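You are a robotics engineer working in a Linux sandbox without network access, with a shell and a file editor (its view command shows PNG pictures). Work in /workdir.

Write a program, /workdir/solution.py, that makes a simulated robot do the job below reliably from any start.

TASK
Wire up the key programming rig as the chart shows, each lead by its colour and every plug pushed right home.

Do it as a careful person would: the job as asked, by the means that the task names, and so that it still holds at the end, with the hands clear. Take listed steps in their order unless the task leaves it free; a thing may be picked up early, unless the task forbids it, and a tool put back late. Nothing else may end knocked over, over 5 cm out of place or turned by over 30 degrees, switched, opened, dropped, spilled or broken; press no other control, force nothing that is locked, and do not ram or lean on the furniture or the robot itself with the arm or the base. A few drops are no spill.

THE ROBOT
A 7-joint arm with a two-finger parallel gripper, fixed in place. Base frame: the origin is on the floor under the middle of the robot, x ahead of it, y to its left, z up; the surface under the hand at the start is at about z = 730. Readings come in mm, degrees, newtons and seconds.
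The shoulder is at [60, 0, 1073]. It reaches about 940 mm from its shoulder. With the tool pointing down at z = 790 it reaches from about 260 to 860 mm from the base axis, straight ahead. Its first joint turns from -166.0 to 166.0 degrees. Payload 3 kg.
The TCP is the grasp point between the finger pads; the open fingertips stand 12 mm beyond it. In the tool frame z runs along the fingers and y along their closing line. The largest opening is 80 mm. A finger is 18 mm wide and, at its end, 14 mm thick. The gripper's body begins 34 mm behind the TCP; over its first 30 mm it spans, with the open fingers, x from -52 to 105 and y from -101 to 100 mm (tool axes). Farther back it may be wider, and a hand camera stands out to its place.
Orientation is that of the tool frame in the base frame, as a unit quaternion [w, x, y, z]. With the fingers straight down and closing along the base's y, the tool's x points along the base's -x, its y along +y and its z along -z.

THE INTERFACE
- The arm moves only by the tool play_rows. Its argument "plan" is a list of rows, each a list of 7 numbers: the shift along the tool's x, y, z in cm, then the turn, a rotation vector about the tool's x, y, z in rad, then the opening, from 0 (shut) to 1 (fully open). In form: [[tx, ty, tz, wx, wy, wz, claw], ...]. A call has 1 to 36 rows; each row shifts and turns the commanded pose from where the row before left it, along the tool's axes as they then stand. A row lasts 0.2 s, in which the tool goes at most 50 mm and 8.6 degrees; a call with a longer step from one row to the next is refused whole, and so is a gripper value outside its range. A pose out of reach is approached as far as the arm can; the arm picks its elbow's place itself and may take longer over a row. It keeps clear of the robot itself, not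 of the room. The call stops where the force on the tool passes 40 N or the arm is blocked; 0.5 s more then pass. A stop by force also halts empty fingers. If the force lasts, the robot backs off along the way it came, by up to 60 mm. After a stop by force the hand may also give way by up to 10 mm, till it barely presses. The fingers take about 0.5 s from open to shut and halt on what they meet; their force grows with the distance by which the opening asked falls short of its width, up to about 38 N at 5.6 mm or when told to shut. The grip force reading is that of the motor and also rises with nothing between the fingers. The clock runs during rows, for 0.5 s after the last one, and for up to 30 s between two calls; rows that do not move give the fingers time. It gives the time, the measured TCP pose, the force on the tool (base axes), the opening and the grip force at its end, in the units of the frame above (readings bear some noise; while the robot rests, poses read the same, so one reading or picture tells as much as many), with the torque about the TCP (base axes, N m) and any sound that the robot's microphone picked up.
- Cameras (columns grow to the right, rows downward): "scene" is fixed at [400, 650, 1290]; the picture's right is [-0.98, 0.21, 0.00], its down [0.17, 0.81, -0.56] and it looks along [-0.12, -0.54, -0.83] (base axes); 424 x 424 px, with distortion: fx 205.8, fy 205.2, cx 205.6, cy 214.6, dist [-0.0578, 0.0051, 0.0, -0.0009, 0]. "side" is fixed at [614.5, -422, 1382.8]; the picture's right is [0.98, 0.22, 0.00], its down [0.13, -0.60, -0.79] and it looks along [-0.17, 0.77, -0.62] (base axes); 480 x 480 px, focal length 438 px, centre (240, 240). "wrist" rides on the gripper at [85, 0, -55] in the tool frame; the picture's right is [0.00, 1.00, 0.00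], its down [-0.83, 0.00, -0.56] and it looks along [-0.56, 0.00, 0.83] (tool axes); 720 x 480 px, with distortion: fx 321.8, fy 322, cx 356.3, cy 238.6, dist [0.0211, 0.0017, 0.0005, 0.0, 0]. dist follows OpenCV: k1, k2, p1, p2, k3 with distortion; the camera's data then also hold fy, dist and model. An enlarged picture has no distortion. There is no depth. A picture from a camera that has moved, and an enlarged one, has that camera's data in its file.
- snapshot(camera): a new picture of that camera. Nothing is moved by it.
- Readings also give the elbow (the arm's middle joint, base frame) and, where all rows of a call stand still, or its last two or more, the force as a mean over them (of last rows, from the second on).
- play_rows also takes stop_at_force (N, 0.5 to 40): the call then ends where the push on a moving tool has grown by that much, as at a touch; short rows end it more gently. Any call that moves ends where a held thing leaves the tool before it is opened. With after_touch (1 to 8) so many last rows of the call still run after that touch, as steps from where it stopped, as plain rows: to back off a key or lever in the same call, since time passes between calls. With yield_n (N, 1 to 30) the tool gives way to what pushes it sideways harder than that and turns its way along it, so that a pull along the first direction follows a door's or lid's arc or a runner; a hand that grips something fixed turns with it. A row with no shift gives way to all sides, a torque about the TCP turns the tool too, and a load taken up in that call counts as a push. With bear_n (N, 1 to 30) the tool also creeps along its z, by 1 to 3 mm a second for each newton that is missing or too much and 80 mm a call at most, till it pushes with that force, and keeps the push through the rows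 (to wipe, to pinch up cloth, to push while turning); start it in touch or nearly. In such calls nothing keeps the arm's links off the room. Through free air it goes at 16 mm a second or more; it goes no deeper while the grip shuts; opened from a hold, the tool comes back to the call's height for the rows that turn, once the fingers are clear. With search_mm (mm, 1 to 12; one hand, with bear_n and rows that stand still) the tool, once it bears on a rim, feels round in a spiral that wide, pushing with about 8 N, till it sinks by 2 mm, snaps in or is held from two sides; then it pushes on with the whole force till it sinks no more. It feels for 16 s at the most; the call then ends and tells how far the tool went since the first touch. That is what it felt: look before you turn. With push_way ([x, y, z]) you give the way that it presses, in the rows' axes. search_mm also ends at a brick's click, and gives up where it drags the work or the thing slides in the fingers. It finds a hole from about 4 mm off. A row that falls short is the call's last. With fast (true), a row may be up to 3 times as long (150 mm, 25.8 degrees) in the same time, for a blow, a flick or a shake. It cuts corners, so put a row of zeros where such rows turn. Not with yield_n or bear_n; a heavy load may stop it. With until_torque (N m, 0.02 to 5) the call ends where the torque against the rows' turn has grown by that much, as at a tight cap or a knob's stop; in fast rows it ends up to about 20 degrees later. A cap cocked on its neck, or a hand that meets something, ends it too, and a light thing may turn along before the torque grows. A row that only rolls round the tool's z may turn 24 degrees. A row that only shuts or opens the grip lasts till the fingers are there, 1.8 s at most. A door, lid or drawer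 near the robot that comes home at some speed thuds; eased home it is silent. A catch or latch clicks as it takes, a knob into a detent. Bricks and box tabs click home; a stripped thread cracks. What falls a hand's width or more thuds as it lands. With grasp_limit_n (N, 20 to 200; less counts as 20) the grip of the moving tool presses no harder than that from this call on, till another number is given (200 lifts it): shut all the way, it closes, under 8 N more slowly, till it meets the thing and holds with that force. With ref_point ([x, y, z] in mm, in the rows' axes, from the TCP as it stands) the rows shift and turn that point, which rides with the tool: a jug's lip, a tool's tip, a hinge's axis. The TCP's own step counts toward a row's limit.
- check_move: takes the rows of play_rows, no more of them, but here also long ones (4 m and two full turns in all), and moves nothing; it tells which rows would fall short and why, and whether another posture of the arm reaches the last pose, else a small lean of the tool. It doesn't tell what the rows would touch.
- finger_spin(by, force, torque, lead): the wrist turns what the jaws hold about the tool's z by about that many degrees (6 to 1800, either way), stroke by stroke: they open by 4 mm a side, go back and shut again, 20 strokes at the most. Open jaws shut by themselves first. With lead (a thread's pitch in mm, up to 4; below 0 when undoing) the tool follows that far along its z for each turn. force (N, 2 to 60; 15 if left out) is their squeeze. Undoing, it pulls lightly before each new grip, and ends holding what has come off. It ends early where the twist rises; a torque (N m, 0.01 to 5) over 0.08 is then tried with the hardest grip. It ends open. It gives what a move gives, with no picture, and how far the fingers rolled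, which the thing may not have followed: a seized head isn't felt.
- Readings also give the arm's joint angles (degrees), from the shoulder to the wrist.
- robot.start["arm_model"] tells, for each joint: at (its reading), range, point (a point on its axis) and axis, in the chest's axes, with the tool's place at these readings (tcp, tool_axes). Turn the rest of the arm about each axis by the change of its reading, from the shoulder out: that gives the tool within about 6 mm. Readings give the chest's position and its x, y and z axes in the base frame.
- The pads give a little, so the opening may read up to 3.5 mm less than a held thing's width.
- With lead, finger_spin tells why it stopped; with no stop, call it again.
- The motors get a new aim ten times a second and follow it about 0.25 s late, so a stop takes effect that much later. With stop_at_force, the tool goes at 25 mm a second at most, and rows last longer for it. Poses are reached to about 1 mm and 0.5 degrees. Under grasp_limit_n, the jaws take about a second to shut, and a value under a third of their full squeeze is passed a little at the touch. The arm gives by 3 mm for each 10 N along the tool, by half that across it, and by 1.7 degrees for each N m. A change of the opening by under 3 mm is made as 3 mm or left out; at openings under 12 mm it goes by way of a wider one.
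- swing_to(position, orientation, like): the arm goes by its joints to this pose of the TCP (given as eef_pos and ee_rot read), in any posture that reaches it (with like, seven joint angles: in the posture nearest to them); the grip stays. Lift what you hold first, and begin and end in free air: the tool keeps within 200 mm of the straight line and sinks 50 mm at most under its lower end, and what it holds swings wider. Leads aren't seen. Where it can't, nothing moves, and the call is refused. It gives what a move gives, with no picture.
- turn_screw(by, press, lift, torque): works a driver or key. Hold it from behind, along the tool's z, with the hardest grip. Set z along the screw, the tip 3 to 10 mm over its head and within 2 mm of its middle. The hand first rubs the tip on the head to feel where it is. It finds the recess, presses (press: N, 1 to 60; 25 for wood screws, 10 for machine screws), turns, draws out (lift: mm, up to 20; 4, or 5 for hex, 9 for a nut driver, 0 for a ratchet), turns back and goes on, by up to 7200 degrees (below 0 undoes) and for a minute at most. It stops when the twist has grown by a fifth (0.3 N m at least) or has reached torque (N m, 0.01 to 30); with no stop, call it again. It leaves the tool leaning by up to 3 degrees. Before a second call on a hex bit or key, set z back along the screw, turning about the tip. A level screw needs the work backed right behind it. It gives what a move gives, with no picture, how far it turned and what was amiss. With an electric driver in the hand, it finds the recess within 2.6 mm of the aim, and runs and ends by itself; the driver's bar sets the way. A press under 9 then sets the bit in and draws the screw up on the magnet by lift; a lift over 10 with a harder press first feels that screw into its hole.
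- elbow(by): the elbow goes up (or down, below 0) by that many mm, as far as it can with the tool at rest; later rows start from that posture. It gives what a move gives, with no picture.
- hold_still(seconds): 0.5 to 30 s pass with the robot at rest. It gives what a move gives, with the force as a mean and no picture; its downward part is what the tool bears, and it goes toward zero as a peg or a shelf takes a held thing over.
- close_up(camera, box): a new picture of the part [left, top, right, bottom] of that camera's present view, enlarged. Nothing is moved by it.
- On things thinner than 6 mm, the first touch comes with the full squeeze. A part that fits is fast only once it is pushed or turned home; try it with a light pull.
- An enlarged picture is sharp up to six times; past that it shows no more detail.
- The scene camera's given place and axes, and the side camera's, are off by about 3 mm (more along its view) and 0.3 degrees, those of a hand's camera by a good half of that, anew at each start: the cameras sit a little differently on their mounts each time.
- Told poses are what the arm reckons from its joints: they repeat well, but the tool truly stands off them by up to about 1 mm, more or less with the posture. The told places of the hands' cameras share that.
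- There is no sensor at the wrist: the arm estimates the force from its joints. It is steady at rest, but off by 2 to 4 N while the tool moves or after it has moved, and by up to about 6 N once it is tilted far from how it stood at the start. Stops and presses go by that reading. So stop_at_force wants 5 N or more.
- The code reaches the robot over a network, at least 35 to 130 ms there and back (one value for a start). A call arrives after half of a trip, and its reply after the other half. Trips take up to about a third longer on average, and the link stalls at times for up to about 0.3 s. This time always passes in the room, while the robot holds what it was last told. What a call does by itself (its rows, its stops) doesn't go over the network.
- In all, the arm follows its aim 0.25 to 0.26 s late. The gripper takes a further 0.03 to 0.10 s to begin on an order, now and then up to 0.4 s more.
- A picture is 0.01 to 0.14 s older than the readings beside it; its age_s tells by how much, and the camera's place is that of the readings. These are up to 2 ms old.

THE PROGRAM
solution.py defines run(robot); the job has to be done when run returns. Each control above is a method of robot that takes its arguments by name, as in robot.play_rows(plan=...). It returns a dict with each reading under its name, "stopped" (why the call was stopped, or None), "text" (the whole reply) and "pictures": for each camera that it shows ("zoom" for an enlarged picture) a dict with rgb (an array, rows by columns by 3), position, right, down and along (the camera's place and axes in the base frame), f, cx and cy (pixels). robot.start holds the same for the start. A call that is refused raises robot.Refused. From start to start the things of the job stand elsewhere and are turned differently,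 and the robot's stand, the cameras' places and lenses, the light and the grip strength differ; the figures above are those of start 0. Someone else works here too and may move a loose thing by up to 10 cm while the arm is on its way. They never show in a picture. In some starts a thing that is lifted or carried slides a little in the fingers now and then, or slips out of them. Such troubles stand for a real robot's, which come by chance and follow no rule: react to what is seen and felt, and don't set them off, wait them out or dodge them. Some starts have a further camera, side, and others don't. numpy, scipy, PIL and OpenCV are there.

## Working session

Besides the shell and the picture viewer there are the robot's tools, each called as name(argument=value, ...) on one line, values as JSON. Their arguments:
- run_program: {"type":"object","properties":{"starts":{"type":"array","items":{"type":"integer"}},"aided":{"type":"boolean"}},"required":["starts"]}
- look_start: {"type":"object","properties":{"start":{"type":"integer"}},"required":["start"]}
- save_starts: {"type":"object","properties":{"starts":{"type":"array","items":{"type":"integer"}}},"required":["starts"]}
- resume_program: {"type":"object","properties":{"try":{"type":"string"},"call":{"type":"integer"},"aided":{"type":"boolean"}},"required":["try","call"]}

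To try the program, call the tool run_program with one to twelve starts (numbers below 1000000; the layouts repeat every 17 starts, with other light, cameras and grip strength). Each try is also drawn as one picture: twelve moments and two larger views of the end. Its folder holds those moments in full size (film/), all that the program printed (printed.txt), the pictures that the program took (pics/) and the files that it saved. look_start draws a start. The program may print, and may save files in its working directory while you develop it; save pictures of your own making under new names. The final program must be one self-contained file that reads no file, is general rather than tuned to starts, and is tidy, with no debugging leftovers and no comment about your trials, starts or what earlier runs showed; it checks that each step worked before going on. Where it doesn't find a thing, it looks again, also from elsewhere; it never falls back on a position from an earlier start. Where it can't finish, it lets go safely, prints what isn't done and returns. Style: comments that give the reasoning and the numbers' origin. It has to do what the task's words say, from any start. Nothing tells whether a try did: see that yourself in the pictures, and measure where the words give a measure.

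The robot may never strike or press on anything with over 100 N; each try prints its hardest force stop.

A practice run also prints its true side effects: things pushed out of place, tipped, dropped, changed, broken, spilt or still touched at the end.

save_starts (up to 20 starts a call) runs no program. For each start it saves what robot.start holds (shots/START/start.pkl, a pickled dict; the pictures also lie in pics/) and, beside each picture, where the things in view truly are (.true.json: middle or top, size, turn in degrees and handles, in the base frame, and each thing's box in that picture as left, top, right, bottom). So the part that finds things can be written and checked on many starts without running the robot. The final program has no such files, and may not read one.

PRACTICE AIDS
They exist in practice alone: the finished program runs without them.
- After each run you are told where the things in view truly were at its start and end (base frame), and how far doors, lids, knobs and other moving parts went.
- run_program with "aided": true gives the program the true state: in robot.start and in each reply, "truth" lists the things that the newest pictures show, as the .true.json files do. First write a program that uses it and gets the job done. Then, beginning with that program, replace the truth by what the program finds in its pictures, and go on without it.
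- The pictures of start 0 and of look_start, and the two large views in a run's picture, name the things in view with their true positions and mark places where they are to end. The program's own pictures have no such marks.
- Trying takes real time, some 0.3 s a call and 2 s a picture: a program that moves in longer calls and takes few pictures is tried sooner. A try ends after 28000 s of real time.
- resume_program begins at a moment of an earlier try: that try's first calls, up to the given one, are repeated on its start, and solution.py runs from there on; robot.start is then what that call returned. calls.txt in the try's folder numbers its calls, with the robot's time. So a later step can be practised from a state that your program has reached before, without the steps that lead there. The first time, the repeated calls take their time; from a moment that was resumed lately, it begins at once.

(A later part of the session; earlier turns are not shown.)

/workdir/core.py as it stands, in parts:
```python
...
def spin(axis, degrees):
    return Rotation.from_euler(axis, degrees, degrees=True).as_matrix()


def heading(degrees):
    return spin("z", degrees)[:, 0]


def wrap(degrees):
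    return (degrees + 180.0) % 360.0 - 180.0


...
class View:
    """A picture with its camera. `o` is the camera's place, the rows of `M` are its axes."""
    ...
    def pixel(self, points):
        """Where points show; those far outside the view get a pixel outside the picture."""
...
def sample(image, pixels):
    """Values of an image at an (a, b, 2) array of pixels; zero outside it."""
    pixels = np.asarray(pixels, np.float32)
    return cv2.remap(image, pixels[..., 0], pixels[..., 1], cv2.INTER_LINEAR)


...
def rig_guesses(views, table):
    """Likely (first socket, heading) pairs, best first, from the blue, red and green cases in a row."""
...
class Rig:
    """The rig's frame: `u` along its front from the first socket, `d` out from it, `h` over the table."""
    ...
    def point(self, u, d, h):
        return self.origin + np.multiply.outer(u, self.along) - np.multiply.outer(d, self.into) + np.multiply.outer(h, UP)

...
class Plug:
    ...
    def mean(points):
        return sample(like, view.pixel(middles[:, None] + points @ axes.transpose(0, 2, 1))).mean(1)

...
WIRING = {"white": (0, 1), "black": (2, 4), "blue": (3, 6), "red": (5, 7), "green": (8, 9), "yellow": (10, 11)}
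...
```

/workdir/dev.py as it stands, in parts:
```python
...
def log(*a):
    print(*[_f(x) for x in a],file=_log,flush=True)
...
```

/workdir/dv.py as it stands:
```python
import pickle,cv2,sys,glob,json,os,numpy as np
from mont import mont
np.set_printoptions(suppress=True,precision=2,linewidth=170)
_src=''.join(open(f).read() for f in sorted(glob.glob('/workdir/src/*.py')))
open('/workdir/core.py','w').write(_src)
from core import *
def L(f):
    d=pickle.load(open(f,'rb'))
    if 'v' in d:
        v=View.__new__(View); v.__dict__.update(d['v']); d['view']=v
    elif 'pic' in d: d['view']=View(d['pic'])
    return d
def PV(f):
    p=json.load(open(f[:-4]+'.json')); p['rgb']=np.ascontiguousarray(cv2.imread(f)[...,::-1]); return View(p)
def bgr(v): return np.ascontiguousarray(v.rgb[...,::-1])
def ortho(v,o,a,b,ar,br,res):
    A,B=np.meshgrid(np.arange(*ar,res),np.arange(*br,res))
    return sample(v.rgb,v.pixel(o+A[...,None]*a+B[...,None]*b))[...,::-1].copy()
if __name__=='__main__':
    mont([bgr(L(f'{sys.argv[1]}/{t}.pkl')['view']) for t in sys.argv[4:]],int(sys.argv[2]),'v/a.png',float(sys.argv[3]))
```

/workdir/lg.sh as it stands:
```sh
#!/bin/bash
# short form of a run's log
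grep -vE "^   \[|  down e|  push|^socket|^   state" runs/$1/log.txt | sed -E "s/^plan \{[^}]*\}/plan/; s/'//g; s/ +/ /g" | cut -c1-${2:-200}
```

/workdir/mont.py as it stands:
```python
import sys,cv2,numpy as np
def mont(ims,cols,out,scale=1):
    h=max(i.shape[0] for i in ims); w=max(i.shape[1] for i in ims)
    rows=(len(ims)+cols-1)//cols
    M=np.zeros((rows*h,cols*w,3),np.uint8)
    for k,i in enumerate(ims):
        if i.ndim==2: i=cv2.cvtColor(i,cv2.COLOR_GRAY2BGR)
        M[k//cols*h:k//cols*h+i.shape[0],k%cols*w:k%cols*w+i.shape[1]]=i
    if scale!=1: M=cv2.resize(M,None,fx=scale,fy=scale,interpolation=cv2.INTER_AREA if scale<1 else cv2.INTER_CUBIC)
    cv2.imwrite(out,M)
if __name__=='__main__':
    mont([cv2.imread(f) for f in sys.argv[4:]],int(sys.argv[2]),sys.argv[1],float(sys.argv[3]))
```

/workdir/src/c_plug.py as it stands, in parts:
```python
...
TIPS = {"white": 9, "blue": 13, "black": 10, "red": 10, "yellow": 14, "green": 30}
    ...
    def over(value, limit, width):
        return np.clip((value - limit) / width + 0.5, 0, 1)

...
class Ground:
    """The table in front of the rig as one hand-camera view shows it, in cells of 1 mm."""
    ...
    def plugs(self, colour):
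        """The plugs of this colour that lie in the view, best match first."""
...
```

View /workdir/runs/014_start7/film.png

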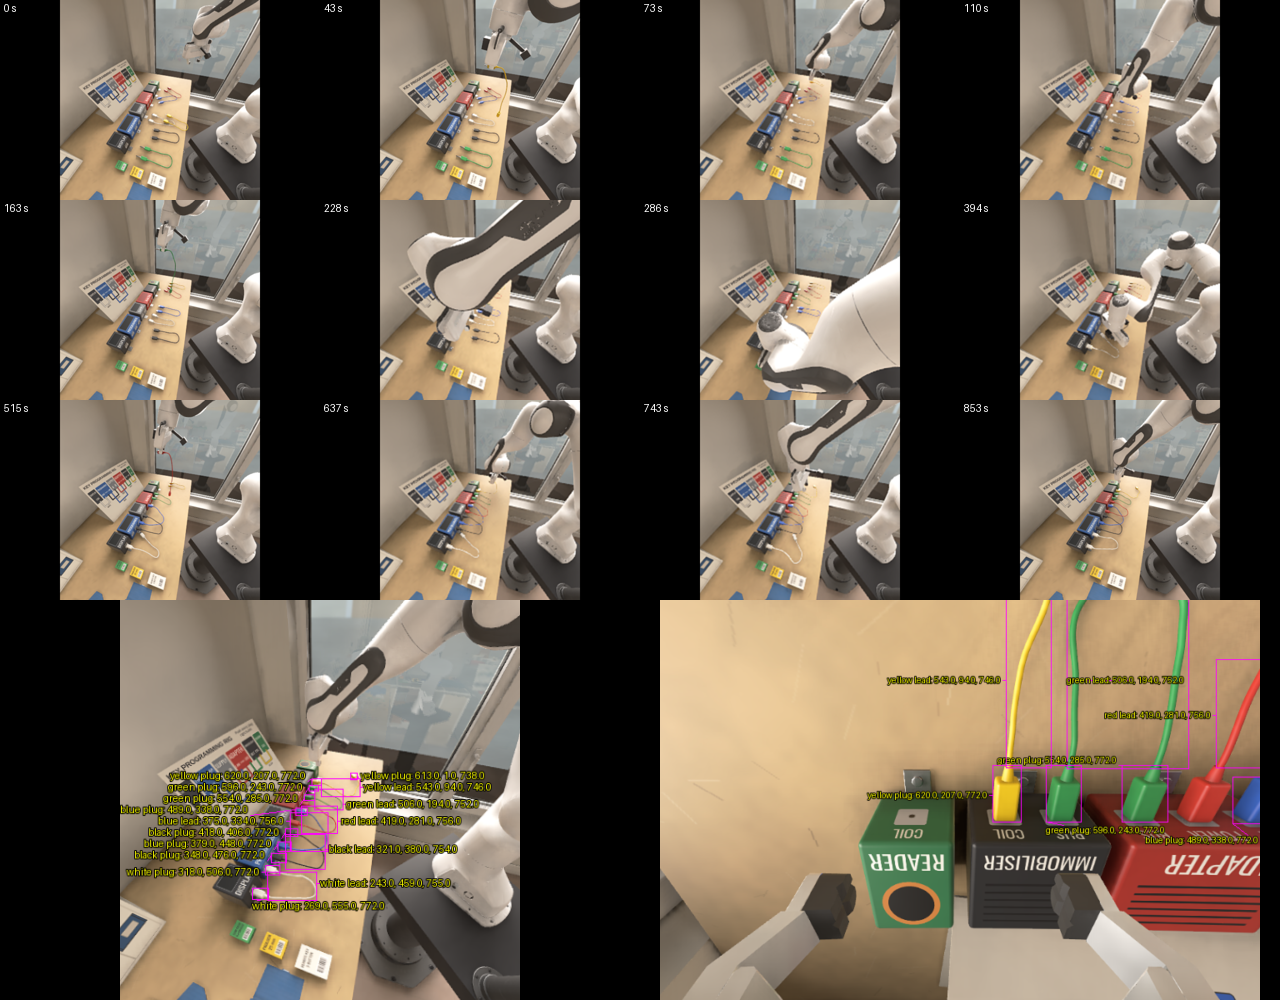

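```bash
cd /workdir && ./lg.sh 014_start10 200 | grep -vE "^plan|truth"; echo; ./lg.sh 014_start3 260 | grep -vE "truth"; for s in 10 3; do grep -E "^   \[" runs/014_start$s/log.txt | tail -1; done; grep -hE "push" runs/014_start*/log.txt | grep -E "snap" | awk '{print $2,$4,$6}' | tr '\n' ';'; grep -c "push 6.0" runs/014_start*/log.txt
```

```text
rig [315.1 530.6 730. ] 45.06 [ 0.5 -0.8 -1.2] last 715
pick red [597. 105.1 7.6] -21.06 1.0 cost 0.0 twist 0.0 open 27.2 pitch 10
pick red [560. 87.1 7.6] 15.94 1.0 cost 0.0 twist 0.0 open 27.2 pitch 10
pick yellow [367.6 82.3 7.6] -6.06 1.0 cost 0.0 twist 0.0 open 27.2 pitch 10
held [-1.4 0. 9.7] 10 -> [-1.5 -0. 9.3] 9.89 share 0.82
pick yellow [445.4 112.6 7.6] 56.94 0.99 cost 0.0 twist 0.0 open 27.2 pitch 10
held [-1.2 0. 10.2] 10 -> [-1.7 0.1 9.5] 10.02 share 0.56
pick blue [417.1 186.8 7.6] 26.94 1.0 cost 0.21 twist 0.0 open 27.2 pitch 10
pick blue [448.4 148.9 7.6] -53.06 1.0 cost 0.0 twist 0.0 open 27.2 pitch 10
pick green [30.7 87. 7.6] 17.94 1.0 cost 0.0 twist 0.0 open 27.2 pitch 10
held [-1. 0. 9.7] 10 -> [-1.5 0.1 9.5] 9.88 share 0.66
pick green [393.7 138.9 7.6] 49.94 1.0 cost 0.0 twist 0.0 open 27.2 pitch 10
held [-1.4 0. 9.9] 10 -> [-2. 0. 9.5] 9.89 share 0.61
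pick white [223.7 125.8 7.6] -3.06 1.0 cost 0.0 twist 0.0 open 27.2 pitch 10
held [-1.4 -0. 9.9] 10 -> [-0.8 0.2 9.6] 4.78 share 0.9
pick white [113.5 156.2 7.6] -59.06 0.7 cost 5.45 twist 30.0 open 40.25 pitch 10
 blocked e [0. 0. 0.] F [2.9, -0.3, -0.9] o 40.3 0.3 j [74, 25, -22, 152, -46, -4, 86] ["stopped in row 9: the force on the tool changed by as much as was asked; the commanded pose now lies on the row
 snag e [0. 0. 0.] F [2.9, -0.3, -0.9] o 40.3 0.3 j [74, 25, -22, 152, -46, -4, 86] ["stopped in row 9: the force on the tool changed by as much as was asked; the commanded pose now lies on the rows l
TROUBLE the fingers did not get hold of the white plug
pick white [113.8 152.2 7.6] -76.06 0.87 cost 2.0 twist -20.0 open 34.86 pitch 10
tug white [ 72. 162. 5.] 102.64 cost 0.97 from target 10.98
 cord e [ 0. -0.7 -0.2] F [1.8, -0.5, -0.7] o 2.8 31.2 j [51, 25, 9, 150, 1, 4, -90] []
TROUBLE the white plug had to be pulled into the open
pick white [ 94.6 216.1 7.6] -72.06 0.94 cost 0.98 twist 0.0 open 27.2 pitch 10
held [-1.8 0. 11. ] 10 -> [-3.3 -0. 10.9] 10.02 share 0.72
pick black [148.7 133.5 7.6] -6.06 1.0 cost 0.0 twist 0.0 open 27.2 pitch 10
held [-1.5 -0. 9.7] 10 -> [-2.3 -0. 9.3] 10.11 share 0.55
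pick black [105.3 100.3 7.6] 52.94 1.0 cost 1.0 twist -10.0 open 30.64 pitch 10
held [-1.4 -0. 9.6] 10 -> [-3.5 -0.2 9.4] 8.82 share 0.58
pick blue [317. 94.4 7.6] 4.94 1.0 cost 27.59 twist 0.0 open 24.2 pitch 10
tug blue [320. 134. 5.] 2.47 cost 0.65 from target 7.75
 cord e [ 0.3 -0. 0. ] F [1.3, 0.2, 1.6] o 2.5 31.3 j [-104, -36, 144, 140, 74, 21, -74] []
TROUBLE the blue plug had to be pulled into the open
pick blue [309.3 110.1 7.6] -2.06 1.0 cost 0.52 twist 0.0 open 27.2 pitch 10
held [-1.1 -0. 9.5] 10 -> [-1.3 -0. 9. ] 9.73 share 0.68
pick blue [304.1 98.1 7.6] -58.06 1.0 cost 7.29 twist 30.0 open 40.25 pitch 10
held [-1.2 -0. 9.4] 10 -> [-5.6 0.1 9.9] 9.39 share 0.82
pick red [605.6 94.2 7.6] -3.06 1.0 cost 0.0 twist 0.0 open 27.2 pitch 10
held [-0.1 -0. 9.6] 10 -> [-0.5 0.1 8.9] 9.71 share 0.79
held [-0.5 0.1 8.9] 9.71 -> [ 0.6 -0.1 10.7] 11.47 share 0.77
pick red [382.1 154. 7.6] -61.06 1.0 cost 0.0 twist 0.0 open 27.2 pitch 10
held [-1. -0. 10.8] 10 -> [-1.4 0.3 9.8] 8.78 share 0.5
END [0, 1, 2, 3, 4, 5, 6, 7, 8, 9, 10, 11] {white: 2, blue: 1, black: 0, red: 0, yellow: 0, green: 0}

rig [491.7 566.2 730.1] 44.85 [ 0.9 -1.2 0.6] last 645
plan 106.12 [[red, 615.0], [yellow, None], [blue, 330.0], [green, None], [white, None], [black, None], [blue, None], [red, None]]
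pick red [587.9 104.7 7.6] 29.15 1.0 cost 0.0 twist 0.0 open 27.2 pitch 21
pick red [543.6 126.2 7.6] 30.15 1.0 cost 0.0 twist 0.0 open 27.2 pitch 10
plan 77.16 [[blue, 430.0], [yellow, None], [blue, 330.0], [green, None], [white, None], [black, None], [blue, None], [red, None]]
pick blue [415.9 109.7 7.6] 21.15 1.0 cost 0.65 twist 0.0 open 27.2 pitch 10
pick blue [455.2 86.2 7.6] -4.85 1.0 cost 0.03 twist 0.0 open 27.2 pitch 10
plan 50.18 [[yellow, None], [blue, 330.0], [green, None], [white, None], [black, None], [blue, None], [red, None]]
pick yellow [356.4 124.6 7.6] 16.15 1.0 cost 0.0 twist 0.0 open 27.2 pitch 23
held [-0. -0. 11.4] 23 -> [ 0. -0.2 11. ] 23.13 share 0.9
pick yellow [385.9 137.4 7.6] 78.15 0.99 cost 1.0 twist 0.0 open 27.2 pitch 10
held [1.7 0. 8.6] 10 -> [ 2.7 -0. 6.8] 9.87 share 0.67
plan 43.98 [[blue, 330.0], [green, None], [white, None], [black, None], [blue, None], [red, None]]
pick blue [404. 92.1 7.6] 2.15 1.0 cost 1.19 twist 0.0 open 27.2 pitch 10
pick blue [430.7 99.9 7.6] -30.85 1.0 cost 0.14 twist 0.0 open 27.2 pitch 10
plan 16.0 [[green, None], [white, None], [black, None], [blue, None], [red, None]]
pick green [26. 96.8 7.6] 15.15 1.0 cost 0.0 twist 0.0 open 27.2 pitch 10
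held [-1.1 -0. 10. ] 10 -> [-2.7 -0.1 10.1] 10.14 share 0.77
pick green [386.3 138.8 7.6] 50.15 1.0 cost 0.0 twist 0.0 open 27.2 pitch 10
held [-0.9 0. 10. ] 10 -> [-0.3 -0. 9.5] 9.55 share 0.77
plan 16.0 [[white, None], [black, None], [blue, None], [red, None]]
pick white [207. 132.8 7.6] -7.85 1.0 cost 0.0 twist 0.0 open 27.2 pitch 10
held [-1.5 0. 9.3] 10 -> [-3.9 -0. 9.5] 9.26 share 0.85
pick white [148.1 140. 7.6] -68.85 0.88 cost 1.0 twist 0.0 open 27.2 pitch 10
held [ 2.2 -0. 9.9] 10 -> [ 8.2 -0. 7.2] 14.08 share 0.68
TROUBLE the white plug sits too far askew in the fingers
pick white [60. 50.8 7.6] -20.85 1.0 cost 3.0 twist 30.0 open 40.25 pitch 10
held [-0.8 -0. 9.4] 10 -> [-4. 0. 9.8] 9.7 share 0.91
plan 0.0 [[black, None], [blue, None], [red, None]]
pick black [117. 125. 7.6] -16.85 1.0 cost 0.0 twist 0.0 open 27.2 pitch 10
held [-1.7 0. 9.6] 10 -> [-3.9 -0. 10.1] 9.32 share 0.7
pick black [97.1 89. 7.6] 48.15 1.0 cost 1.0 twist -10.0 open 30.64 pitch 10
held [-1.2 -0. 9. ] 10 -> [-4. -0.3 9.5] 9.44 share 0.67
plan 0.0 [[blue, None], [red, None]]
pick blue [303. 93.4 7.6] 2.15 1.0 cost 1.52 twist 0.0 open 23.2 pitch 10
held [-1.5 -0. 10.1] 10 -> [-3.6 -0. 10.1] 9.91 share 0.85
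pick blue [298.9 94.4 7.6] -56.85 1.0 cost 7.29 twist 30.0 open 40.25 pitch 10
held [-1.6 -0. 9.7] 10 -> [-8.4 -0.1 11.2] 8.48 share 0.6
plan 0 [[red, None]]
pick red [589.9 95.2 7.6] -4.85 1.0 cost 0.0 twist 0.0 open 27.2 pitch 10
 haul e [0. 0. 0.] F [-0.6, 0.8, -0.4] o 15.9 44.9 j [4, 63, -10, 22, 15, 88, -42] [out of reach, approached as far as the arm can: row 13 (row 13: the arm is stretched; short by 19.0 mm and 0.0 degrees)]
TROUBLE the way with the red lead is blocked
plan 0 [[red, None]]
pick red [631.9 123.5 7.6] -6.85 1.0 cost 1.9 twist 0.0 open 23.2 pitch 10
 haul e [0. 0. 0.] F [0.5, 0.5, -0.3] o 16.2 45.1 j [0, 61, -3, 28, 9, 84, -43] [out of reach, approached as far as the arm can: row 12 (row 12: the arm is stretched; short by 7.0 mm and 0.0 degrees)]
TROUBLE the way with the red lead is blocked
plan 0 [[red, None]]
pick red [643.1 181.8 7.6] -7.85 1.0 cost 6.97 twist 0.0 open 24.2 pitch 10
held [-6.8 -0. 10. ] 10 -> [-11.3 -0.2 9.4] 15.2 share 0.58
pick red [380. 147.1 7.6] -60.85 1.0 cost 0.0 twist 0.0 open 27.2 pitch 10
held [-1.9 -0. 10.8] 10 -> [-2.9 -0. 9.4] 6.78 share 0.75
END [0, 1, 2, 3, 4, 5, 6, 7, 8, 9, 10, 11] {white: 1, blue: 0, black: 0, red: 2, yellow: 0, green: 0}
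   [131_end] t 643.0 real 870
   [137_end] t 669.8 real 916
24.72 14.92 28.21;22.19 15.07 18.95;36.72 31.29 15.42;38.17 31.19 22.2;15.6 10.11 18.88;15.85 10.29 15.27;16.94 11.51 19.3;16.18 11.25 15.84;16.75 13.65 10.68;16.85 12.98 11.52;16.73 11.31 20.93;16.16 10.95 18.52;25 16.55 31.13;17.93 15.19 10.4;41 32.57 30.07;37.11 32.47 17.05;16.12 10.83 17.25;16.26 11.11 17.46;16.92 11.99 15.49;17.49 12.49 15.91;23.63 14.82 30.2;23.96 15.99 27.87;21 13.05 24.04;16.47 12.11 13.51;40.05 32.5 20.37;40.32 32.71 23.76;16.46 11.32 15.34;17.43 13.35 15.06;16.85 12.92 13.15;24 15.09 31.04;18.13 15.18 13.08;16.56 12.19 14.99;17.48 12.41 20.86;25 16.86 28.64;16.46 11.46 13.58;runs/014_start10/log.txt:13
runs/014_start3/log.txt:12
runs/014_start7/log.txt:11
```

```bash
cd /workdir && cat > t24.py <<'E'
from dv import *
for f in sorted(glob.glob(f'runs/{sys.argv[1]}/*.pkl'))[int(sys.argv[2]):int(sys.argv[3])]:
    d=L(f); s=d['state']; o=f.split('/')[-1][:-4]+' '+str([round(j) for j in s['joint angles']])+' el '+str(round(s['elbow'][2]))
    if 'near' in f:
        rig=Rig(d['rig']['origin'],d['rig']['yaw']); g=Ground(d['view'],rig)
        ps=[p for c in TIPS for p in g.plugs(c)]
        if ps:
            p=min(ps,key=lambda p:np.linalg.norm(d['view'].pixel(p.middle)-[360,240]))
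            T=[np.array(t['centre']) for t in s.get('truth',[]) if t['name']==p.colour+' plug']
            if T:
                c=p.middle+heading(p.yaw)*(TIPS[p.colour]-10)/2
                t=min(T,key=lambda t:np.linalg.norm(t-c)); o+=f' {p.colour} err {((c-t)@spin("z",p.yaw)).round(1)} yaw {wrap(p.yaw-45):.0f}'
    print(o)
E
python3 t24.py 014_start7 25 75
```

```text
026_hand [55, 24, -29, 135, 46, 20, -59] el 1333
027_hand [49, 30, -22, 132, 54, 16, -66] el 1308
028_socket [49, 30, -22, 132, 54, 16, -66] el 1308
029_over [83, 3, -52, 128, -3, 70, -13] el 1386
030_near [81, 20, -42, 138, -6, 38, -54] el 1349 green err [0.5 1.3 1. ] yaw 55
031_h0 [43, 27, -12, 141, 62, 17, -127] el 1317
032_hand [65, 22, -32, 139, 48, 17, -54] el 1339
033_hand [58, 28, -23, 136, 58, 14, -63] el 1315
034_socket [58, 28, -23, 136, 58, 14, -63] el 1315
035_over [69, 22, -58, 115, 7, 70, -39] el 1351
036_over [90, -1, -51, 131, -3, 70, -5] el 1390
037_over [106, 6, -42, 125, 11, 70, 14] el 1381
038_near [82, 37, -38, 108, 28, 65, -8] el 1285 white err [-2.5 -1.   1. ] yaw -8
039_h0 [76, 34, -16, 136, 57, 5, -31] el 1293
040_over [116, 6, -52, 125, 12, 70, 13] el 1381
041_over [99, -1, -61, 131, -3, 70, -5] el 1390
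042_over [71, 23, -62, 115, 9, 71, -41] el 1348
043_near [88, 41, -40, 104, 29, 68, -10] el 1270 white err [-1.3 -0.1  1. ] yaw -2
044_h0 [84, 35, -19, 133, 58, 8, -31] el 1286
045_over [124, 8, -60, 125, 14, 71, 11] el 1380
046_over [108, -1, -70, 130, -3, 70, -5] el 1389
047_over [74, 26, -66, 115, 12, 71, -43] el 1342
048_near [90, 42, -43, 104, 32, 69, -12] el 1265 white err [-2.  -0.7  1. ] yaw -2
049_h0 [88, 37, -24, 132, 64, 10, -36] el 1281
050_hand [121, 31, -43, 132, 44, 21, -2] el 1312
051_hand [114, 36, -34, 130, 50, 17, -7] el 1288
052_socket [114, 36, -34, 130, 50, 17, -7] el 1288
053_over [124, 7, -62, 126, 12, 70, 10] el 1382
054_near [98, 33, -57, 129, 56, 59, 23] el 1315 white err [ 6.5 -0.5 -4. ] yaw -67
055_h0 [105, 40, -37, 137, 69, 14, 0] el 1274
056_hand [116, 28, -44, 137, 49, 19, -13] el 1323
057_hand [108, 34, -34, 134, 57, 15, -20] el 1299
058_over [136, 13, -73, 124, 19, 72, 7] el 1375
059_over [127, -10, -87, 131, -12, 70, 2] el 1385
060_over [135, -25, -115, 113, -31, 78, -11] el 1343
061_near [164, -89, -92, 108, -71, 95, 71] el 1078 white err [-0.2 -1.3  1. ] yaw -29
062_h0 [164, -96, -105, 128, -114, 79, 69] el 1016
063_hand [162, -83, -98, 135, -101, 76, 74] el 1098
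064_hand [164, -84, -104, 133, -106, 73, 75] el 1083
065_socket [164, -84, -104, 133, -106, 73, 75] el 1083
066_over [164, -61, -92, 131, -63, 72, 64] el 1225
067_over [136, -62, -82, 126, -51, 96, 36] el 1230
068_over [125, -64, -88, 109, -61, 103, 9] el 1215
069_near [164, -94, -89, 115, -78, 107, 46] el 1054 black err [-1.9  0.9  1. ] yaw 14
070_h0 [149, -84, -111, 142, -112, 66, 56] el 1079
071_hand [142, -81, -100, 139, -100, 71, 58] el 1110
072_hand [144, -82, -106, 138, -105, 68, 59] el 1095
073_socket [144, -82, -106, 138, -105, 68, 59] el 1095
074_over [158, -75, -80, 124, -55, 100, 59] el 1170
075_near [164, -58, -91, 123, -50, 88, 40] el 1238 black err [ 1.1 -0.5  1. ] yaw 57
```

```bash
cd /workdir && python3 - <<'E'
from dv import *
fs=sorted(glob.glob('runs/014_start10/*end.pkl'))+sorted(glob.glob('runs/014_start3/*end.pkl'))[1:4]+['runs/014_start7/054_near.pkl',sorted(glob.glob('runs/014_start7/*over.pkl'))[-2],sorted(glob.glob('runs/014_start10/*over.pkl'))[-2],sorted(glob.glob('runs/014_start3/*over.pkl'))[-2]]
mont([bgr(L(f)['view']) for f in fs],3,'v/a.png',.75)
E
grep -B1 -A14 "held \[-0.1 -0.   9.6\]" runs/014_start10/log.txt | grep -E "push|socket " | cut -c1-170
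```

```text
socket 5 [-0.3  0.4  0.5]
  push 6.0 depth 2.56 F 11.17 side [-1.   3.6] at [ 0.4 -0.1]  None
  push 14.56 depth 3.13 F 4.59 side [-2.2  3.1] at [ 1.1 -1.5]  stopped in row 5: the force on the tool passed its limit at 41 N (the readings are from after the stop); t
socket 5 [-0.4  0.4  0.7]
  push 6.0 depth 4.73 F 5.87 side [-0.6  1.5] at [0.4 0.2]  None
  push 16.73 depth 11.31 F 20.93 side [-1.2  3.7] at [0.2 0.2] heard: snap None
  push 21 depth 11.38 F 34.43 side [-2.8  6.7] at [0.2 0.2]  None
```

View /workdir/v/a.png

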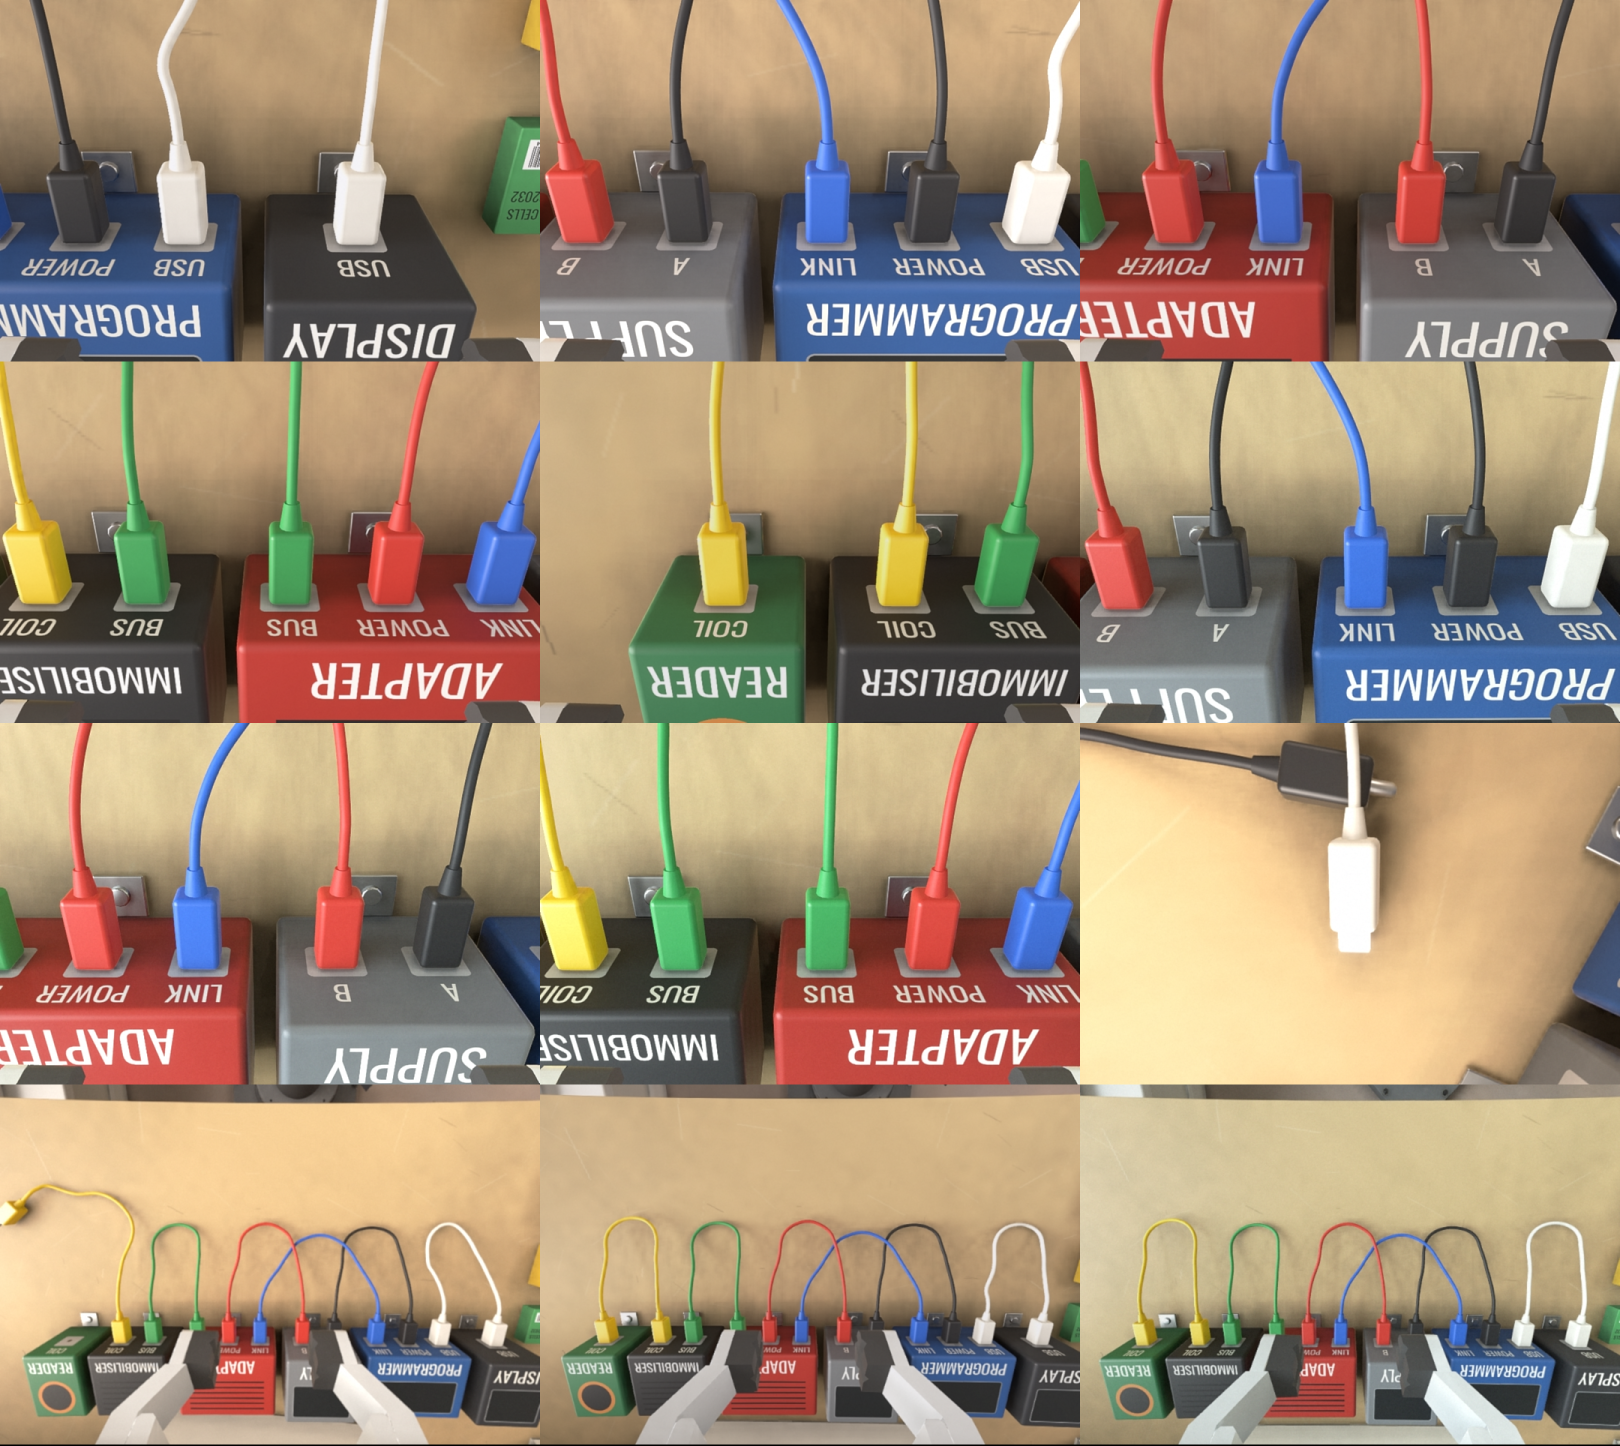

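```bash
cd /workdir && cat > t25.py <<'E'
from dv import *
import time
R=pickle.load(open('rigs.pkl','rb'))
for s in range(37):
    st=pickle.load(open(f'shots/{s}/start.pkl','rb')); V={k:View(p) for k,p in st['pictures'].items()}
    out=[]
    ref=Rig(np.r_[R[s%17][0][:2],730],R[s%17][1]) if s%17<12 else None
    for keys in (list(V),['scene','wrist'],['wrist']):
        sc,o,y=rig_guesses([V[k] for k in keys],730)[0]; g=Rig(o,y)
        if ref is None: ref=g
        out.append(f'{sc:.2f} {np.linalg.norm(g.point(282,0,0)-ref.point(282,0,0)):4.0f} {wrap(y-ref.yaw):4.0f}')
    print(s,len(V),' | '.join(out))
E
python3 t25.py | column -c 200; python3 - <<'E'
import os,sys; os.chdir('/workdir'); sys.path.insert(0,'.')
from dv import *
ims=[]
for s in (0,3,5,9,10,11):
    v=L(f'runs/008_start{s}/chart.pkl')['view']; ims.append(cv2.resize(bgr(v)[370:480,170:620],None,fx=2,fy=2,interpolation=cv2.INTER_NEAREST))
mont(ims,2,'v/a.png',.9)
E
```

```text
bash: column: command not found
Exception ignored on flushing sys.stdout:
BrokenPipeError: [Errno 32] Broken pipe
```

View /workdir/v/a.png

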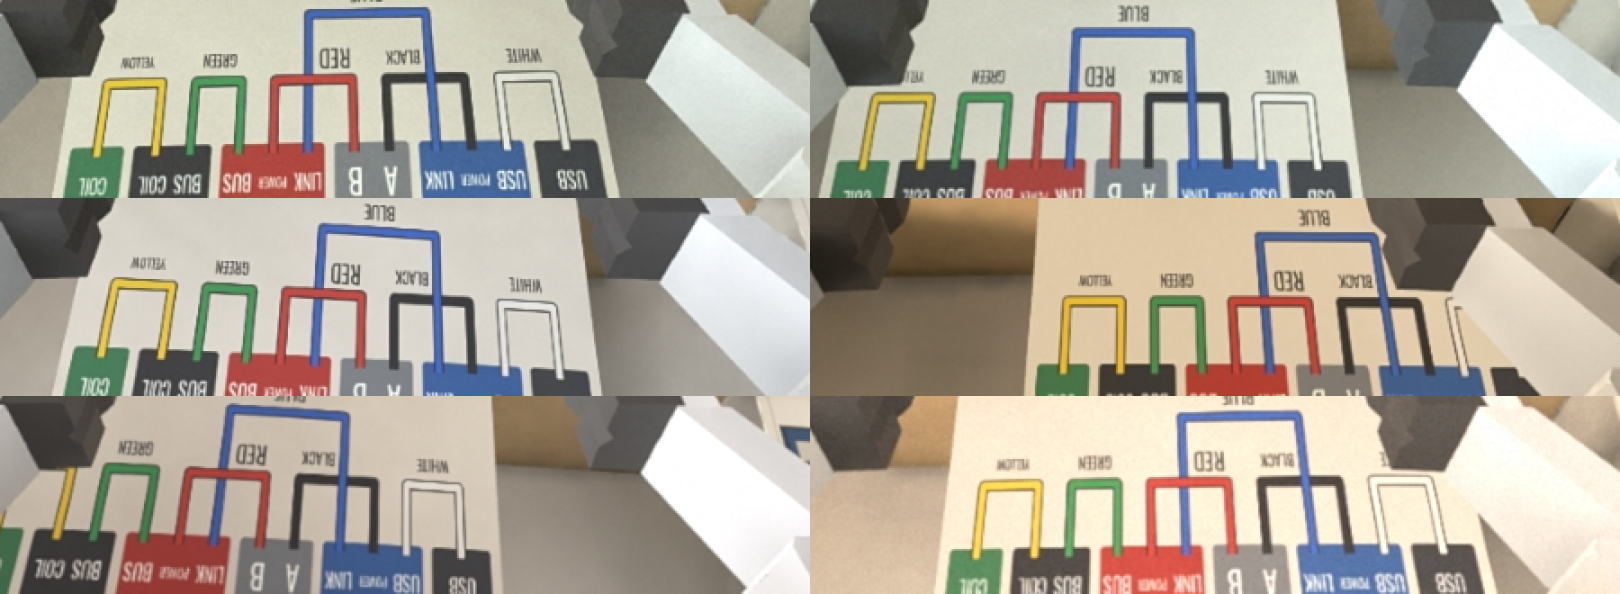

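```bash
cd /workdir && (python3 t25.py > /tmp/t25.txt &) ; cat > src/bb_chart.py <<'E'


# The chart's line colours, as log ratios of red, green and blue to its paper.
INKS = {"white": (0, 0, 0), "black": (-1.1, -1.1, -1.0), "blue": (-1.0, -0.7, 0), "red": (-0.1, -1.0, -1.0),
        "green": (-1.0, -0.35, -0.8), "yellow": (0, -0.1, -1.0)}


def read_chart(view, rig, width):
    """For each colour the two sockets that the chart joins, counted from the left; None if it isn't clear.

    The chart draws the cases in the rig's order, with a line of `width` pixels leaving each
    socket. Every picture row that cuts twelve such lines, two of each colour, casts a vote.
    """
    light = np.log(view.rgb.astype(np.float32) + 10)[:, ::1 if view.M[0] @ rig.along > 0 else -1]
    cols, rows = np.meshgrid(np.arange(light.shape[1]), np.arange(0, light.shape[0], 2))
    votes = Counter()
    # The chart may stand a few degrees askew.
    for slope in (-0.06, -0.03, 0, 0.03, 0.06):
        cut = sample(cv2.blur(light, (1, 3)), np.stack([cols, rows + slope * (cols - cols.mean())], -1))
        paper = cv2.morphologyEx(cut, cv2.MORPH_CLOSE, np.ones((1, 2 * round(width) + 1)))
        # A white line shows only by its dark rims, which the closing joins.
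        inked = cv2.morphologyEx(((paper - cut).max(2) > 0.12).astype(np.uint8), cv2.MORPH_CLOSE, np.ones((1, round(width) | 1)))
        for row, marks, ratios in zip(rows[:, 0], inked, cut - paper):
            runs = np.flatnonzero(np.diff(marks, prepend=0, append=0)).reshape(-1, 2)
            middles = [(start + end) // 2 for start, end in runs if 0.6 * width < end - start < 1.9 * width]
            names = [min(INKS, key=lambda name: np.linalg.norm(ratios[middle] - INKS[name])) for middle in middles]
            for first in range(len(middles) - 11):
                gaps, twelve = np.diff(middles[first:first + 12]), names[first:first + 12]
                if gaps.max() < 2.2 * gaps.min() and sorted(twelve) == sorted(2 * list(INKS)):
                    votes[tuple(twelve)] += 1
    ranked = votes.most_common(2) + [((), 0)] * 2
    log("chart", [(" ".join(n[:3] for n in k), v) for k, v in ranked[:2]])  # DEV
    if ranked[0][1] < 10 + 4 * ranked[1][1]:
        return None
    return {colour: tuple(k for k, name in enumerate(ranked[0][0]) if name == colour) for colour in INKS}
E
sed -i 's/for row, marks, ratios in zip(rows\[:, 0\], inked, cut - paper):/for marks, ratios in zip(inked, cut - paper):/' src/bb_chart.py
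sed -i '1i from collections import Counter' src/a_base.py; ls src; cat > t26.py <<'E'
from dv import *
import core,time
core.log=lambda *a: print(*a)
R=pickle.load(open('rigs.pkl','rb'))
for s in range(12):
    rig=Rig(np.r_[R[s][0][:2],730],R[s][1]); v=L(f'runs/008_start{s}/chart.pkl')['view']; t=time.time()
    w=read_chart(v,rig,5.5); print(s,w==WIRING,round(time.time()-t,1))
E
python3 t26.py; sleep 60; cat /tmp/t25.txt
```

```text
a_base.py
b_rig.py
bb_chart.py
c_plug.py
d_plan.py
e_job.py
chart [('whi whi bla blu bla red blu red gre gre yel yel', 56), ('', 0)]
0 True 0.4
chart [('whi whi bla blu bla red blu red gre gre yel yel', 27), ('', 0)]
1 True 0.4
chart [('whi whi bla blu bla red blu red gre gre yel yel', 48), ('whi bla blu bla red blu red gre gre yel yel whi', 1)]
2 True 0.4
chart [('whi whi bla blu bla red blu red gre gre yel yel', 53), ('whi bla blu bla red blu red gre gre yel yel whi', 21)]
3 False 0.3
chart [('', 0), ('', 0)]
4 False 0.4
chart [('whi whi bla blu bla red blu red gre gre yel yel', 41), ('', 0)]
5 True 0.4
chart [('whi whi bla blu bla red blu red gre gre yel yel', 53), ('whi bla blu bla red blu red gre gre yel yel whi', 4)]
6 True 0.4
chart [('whi whi bla blu bla red blu red gre gre yel yel', 42), ('whi bla blu bla red blu red gre gre yel yel whi', 3)]
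7 True 0.3
chart [('whi whi bla blu bla red blu red gre gre yel yel', 54), ('', 0)]
8 True 0.4
chart [('', 0), ('', 0)]
9 False 0.3
chart [('whi whi bla blu bla red blu red gre gre yel yel', 7), ('', 0)]
10 False 0.4
chart [('whi whi bla blu bla red blu red gre gre yel yel', 55), ('', 0)]
11 True 0.4
0 3 0.44    5   -0 | 0.38    5    3 | 0.56    5   -0
1 3 0.60    6   -0 | 0.60    4    3 | 0.46    4    3
2 3 0.42   11   -3 | 0.42    7    0 | 0.18  161   96
3 3 0.55    7   -0 | 0.51   13   -0 | 0.59    7   -0
4 3 0.51    6    0 | 0.46    6    0 | 0.61    6    0
5 3 0.54   19    0 | 0.55   19    0 | 0.11  299   60
6 3 0.64    5   -0 | 0.61    5   -0 | 0.45   11    6
7 3 0.44   15    0 | 0.39    8   -3 | 0.05  193   96
8 3 0.45    5    0 | 0.39   24    6 | 0.43   24    6
9 3 0.48   13   -0 | 0.45   14   -3 | 0.01  283   54
10 3 0.38    5    6 | 0.33    5    6 | 0.48   11    6
11 3 0.52    5   -0 | 0.47   12   -0 | 0.39   54    9
12 3 0.37    0    0 | 0.27   10    0 | 0.43   38   12
13 3 0.47    0    0 | 0.39    0    0 | 0.59   35    6
14 3 0.37    0    0 | 0.25   21    3 | 0.00 2307  -45
15 3 0.41    0    0 | 0.36    1    3 | 0.47    0    0
16 3 0.38    0    0 | 0.29   15    6 | 0.46   14    0
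17 3 0.43   12   -0 | 0.34    6   -3 | 0.13  136  -48
18 3 0.41    6   -0 | 0.33   10    3 | 0.42    4    6
19 3 0.39   11    0 | 0.44    4    0 | 0.47    7    0
20 3 0.52   12   -0 | 0.46   12   -0 | 0.02  316   78
21 3 0.39    6    0 | 0.31   14    0 | 0.59   20    3
22 3 0.53   12    0 | 0.46   11    0 | 0.63   12    0
23 3 0.46    6   -0 | 0.42    6   -0 | 0.54   40    6
24 3 0.42   15    0 | 0.42   14    0 | 0.47    6    6
25 3 0.46   15    0 | 0.40    5    0 | 0.47   37    6
26 3 0.36    6   -3 | 0.29   19    6 | 0.38   17    9
27 3 0.32   13   -0 | 0.10   18    9 | 0.19   18    9
28 3 0.43   12   -0 | 0.36   12   -0 | 0.56   25    3
29 3 0.49    0    0 | 0.43    0    0 | 0.57    0    0
30 3 0.53    0    0 | 0.49   10    0 | 0.58   22    0
31 3 0.65    0    0 | 0.71   10    0 | 0.51   14    0
32 3 0.66    0    0 | 0.70   10    0 | 0.54   14    0
33 3 0.66    0    0 | 0.67   10    0 | 0.53   10    3
34 3 0.60    5   -0 | 0.67   19   -0 | 0.40   54    9
35 3 0.38   13   -0 | 0.31   13   -0 | 0.45   21    3
36 3 0.44    7    0 | 0.38    4    0 | 0.41   39    6
```

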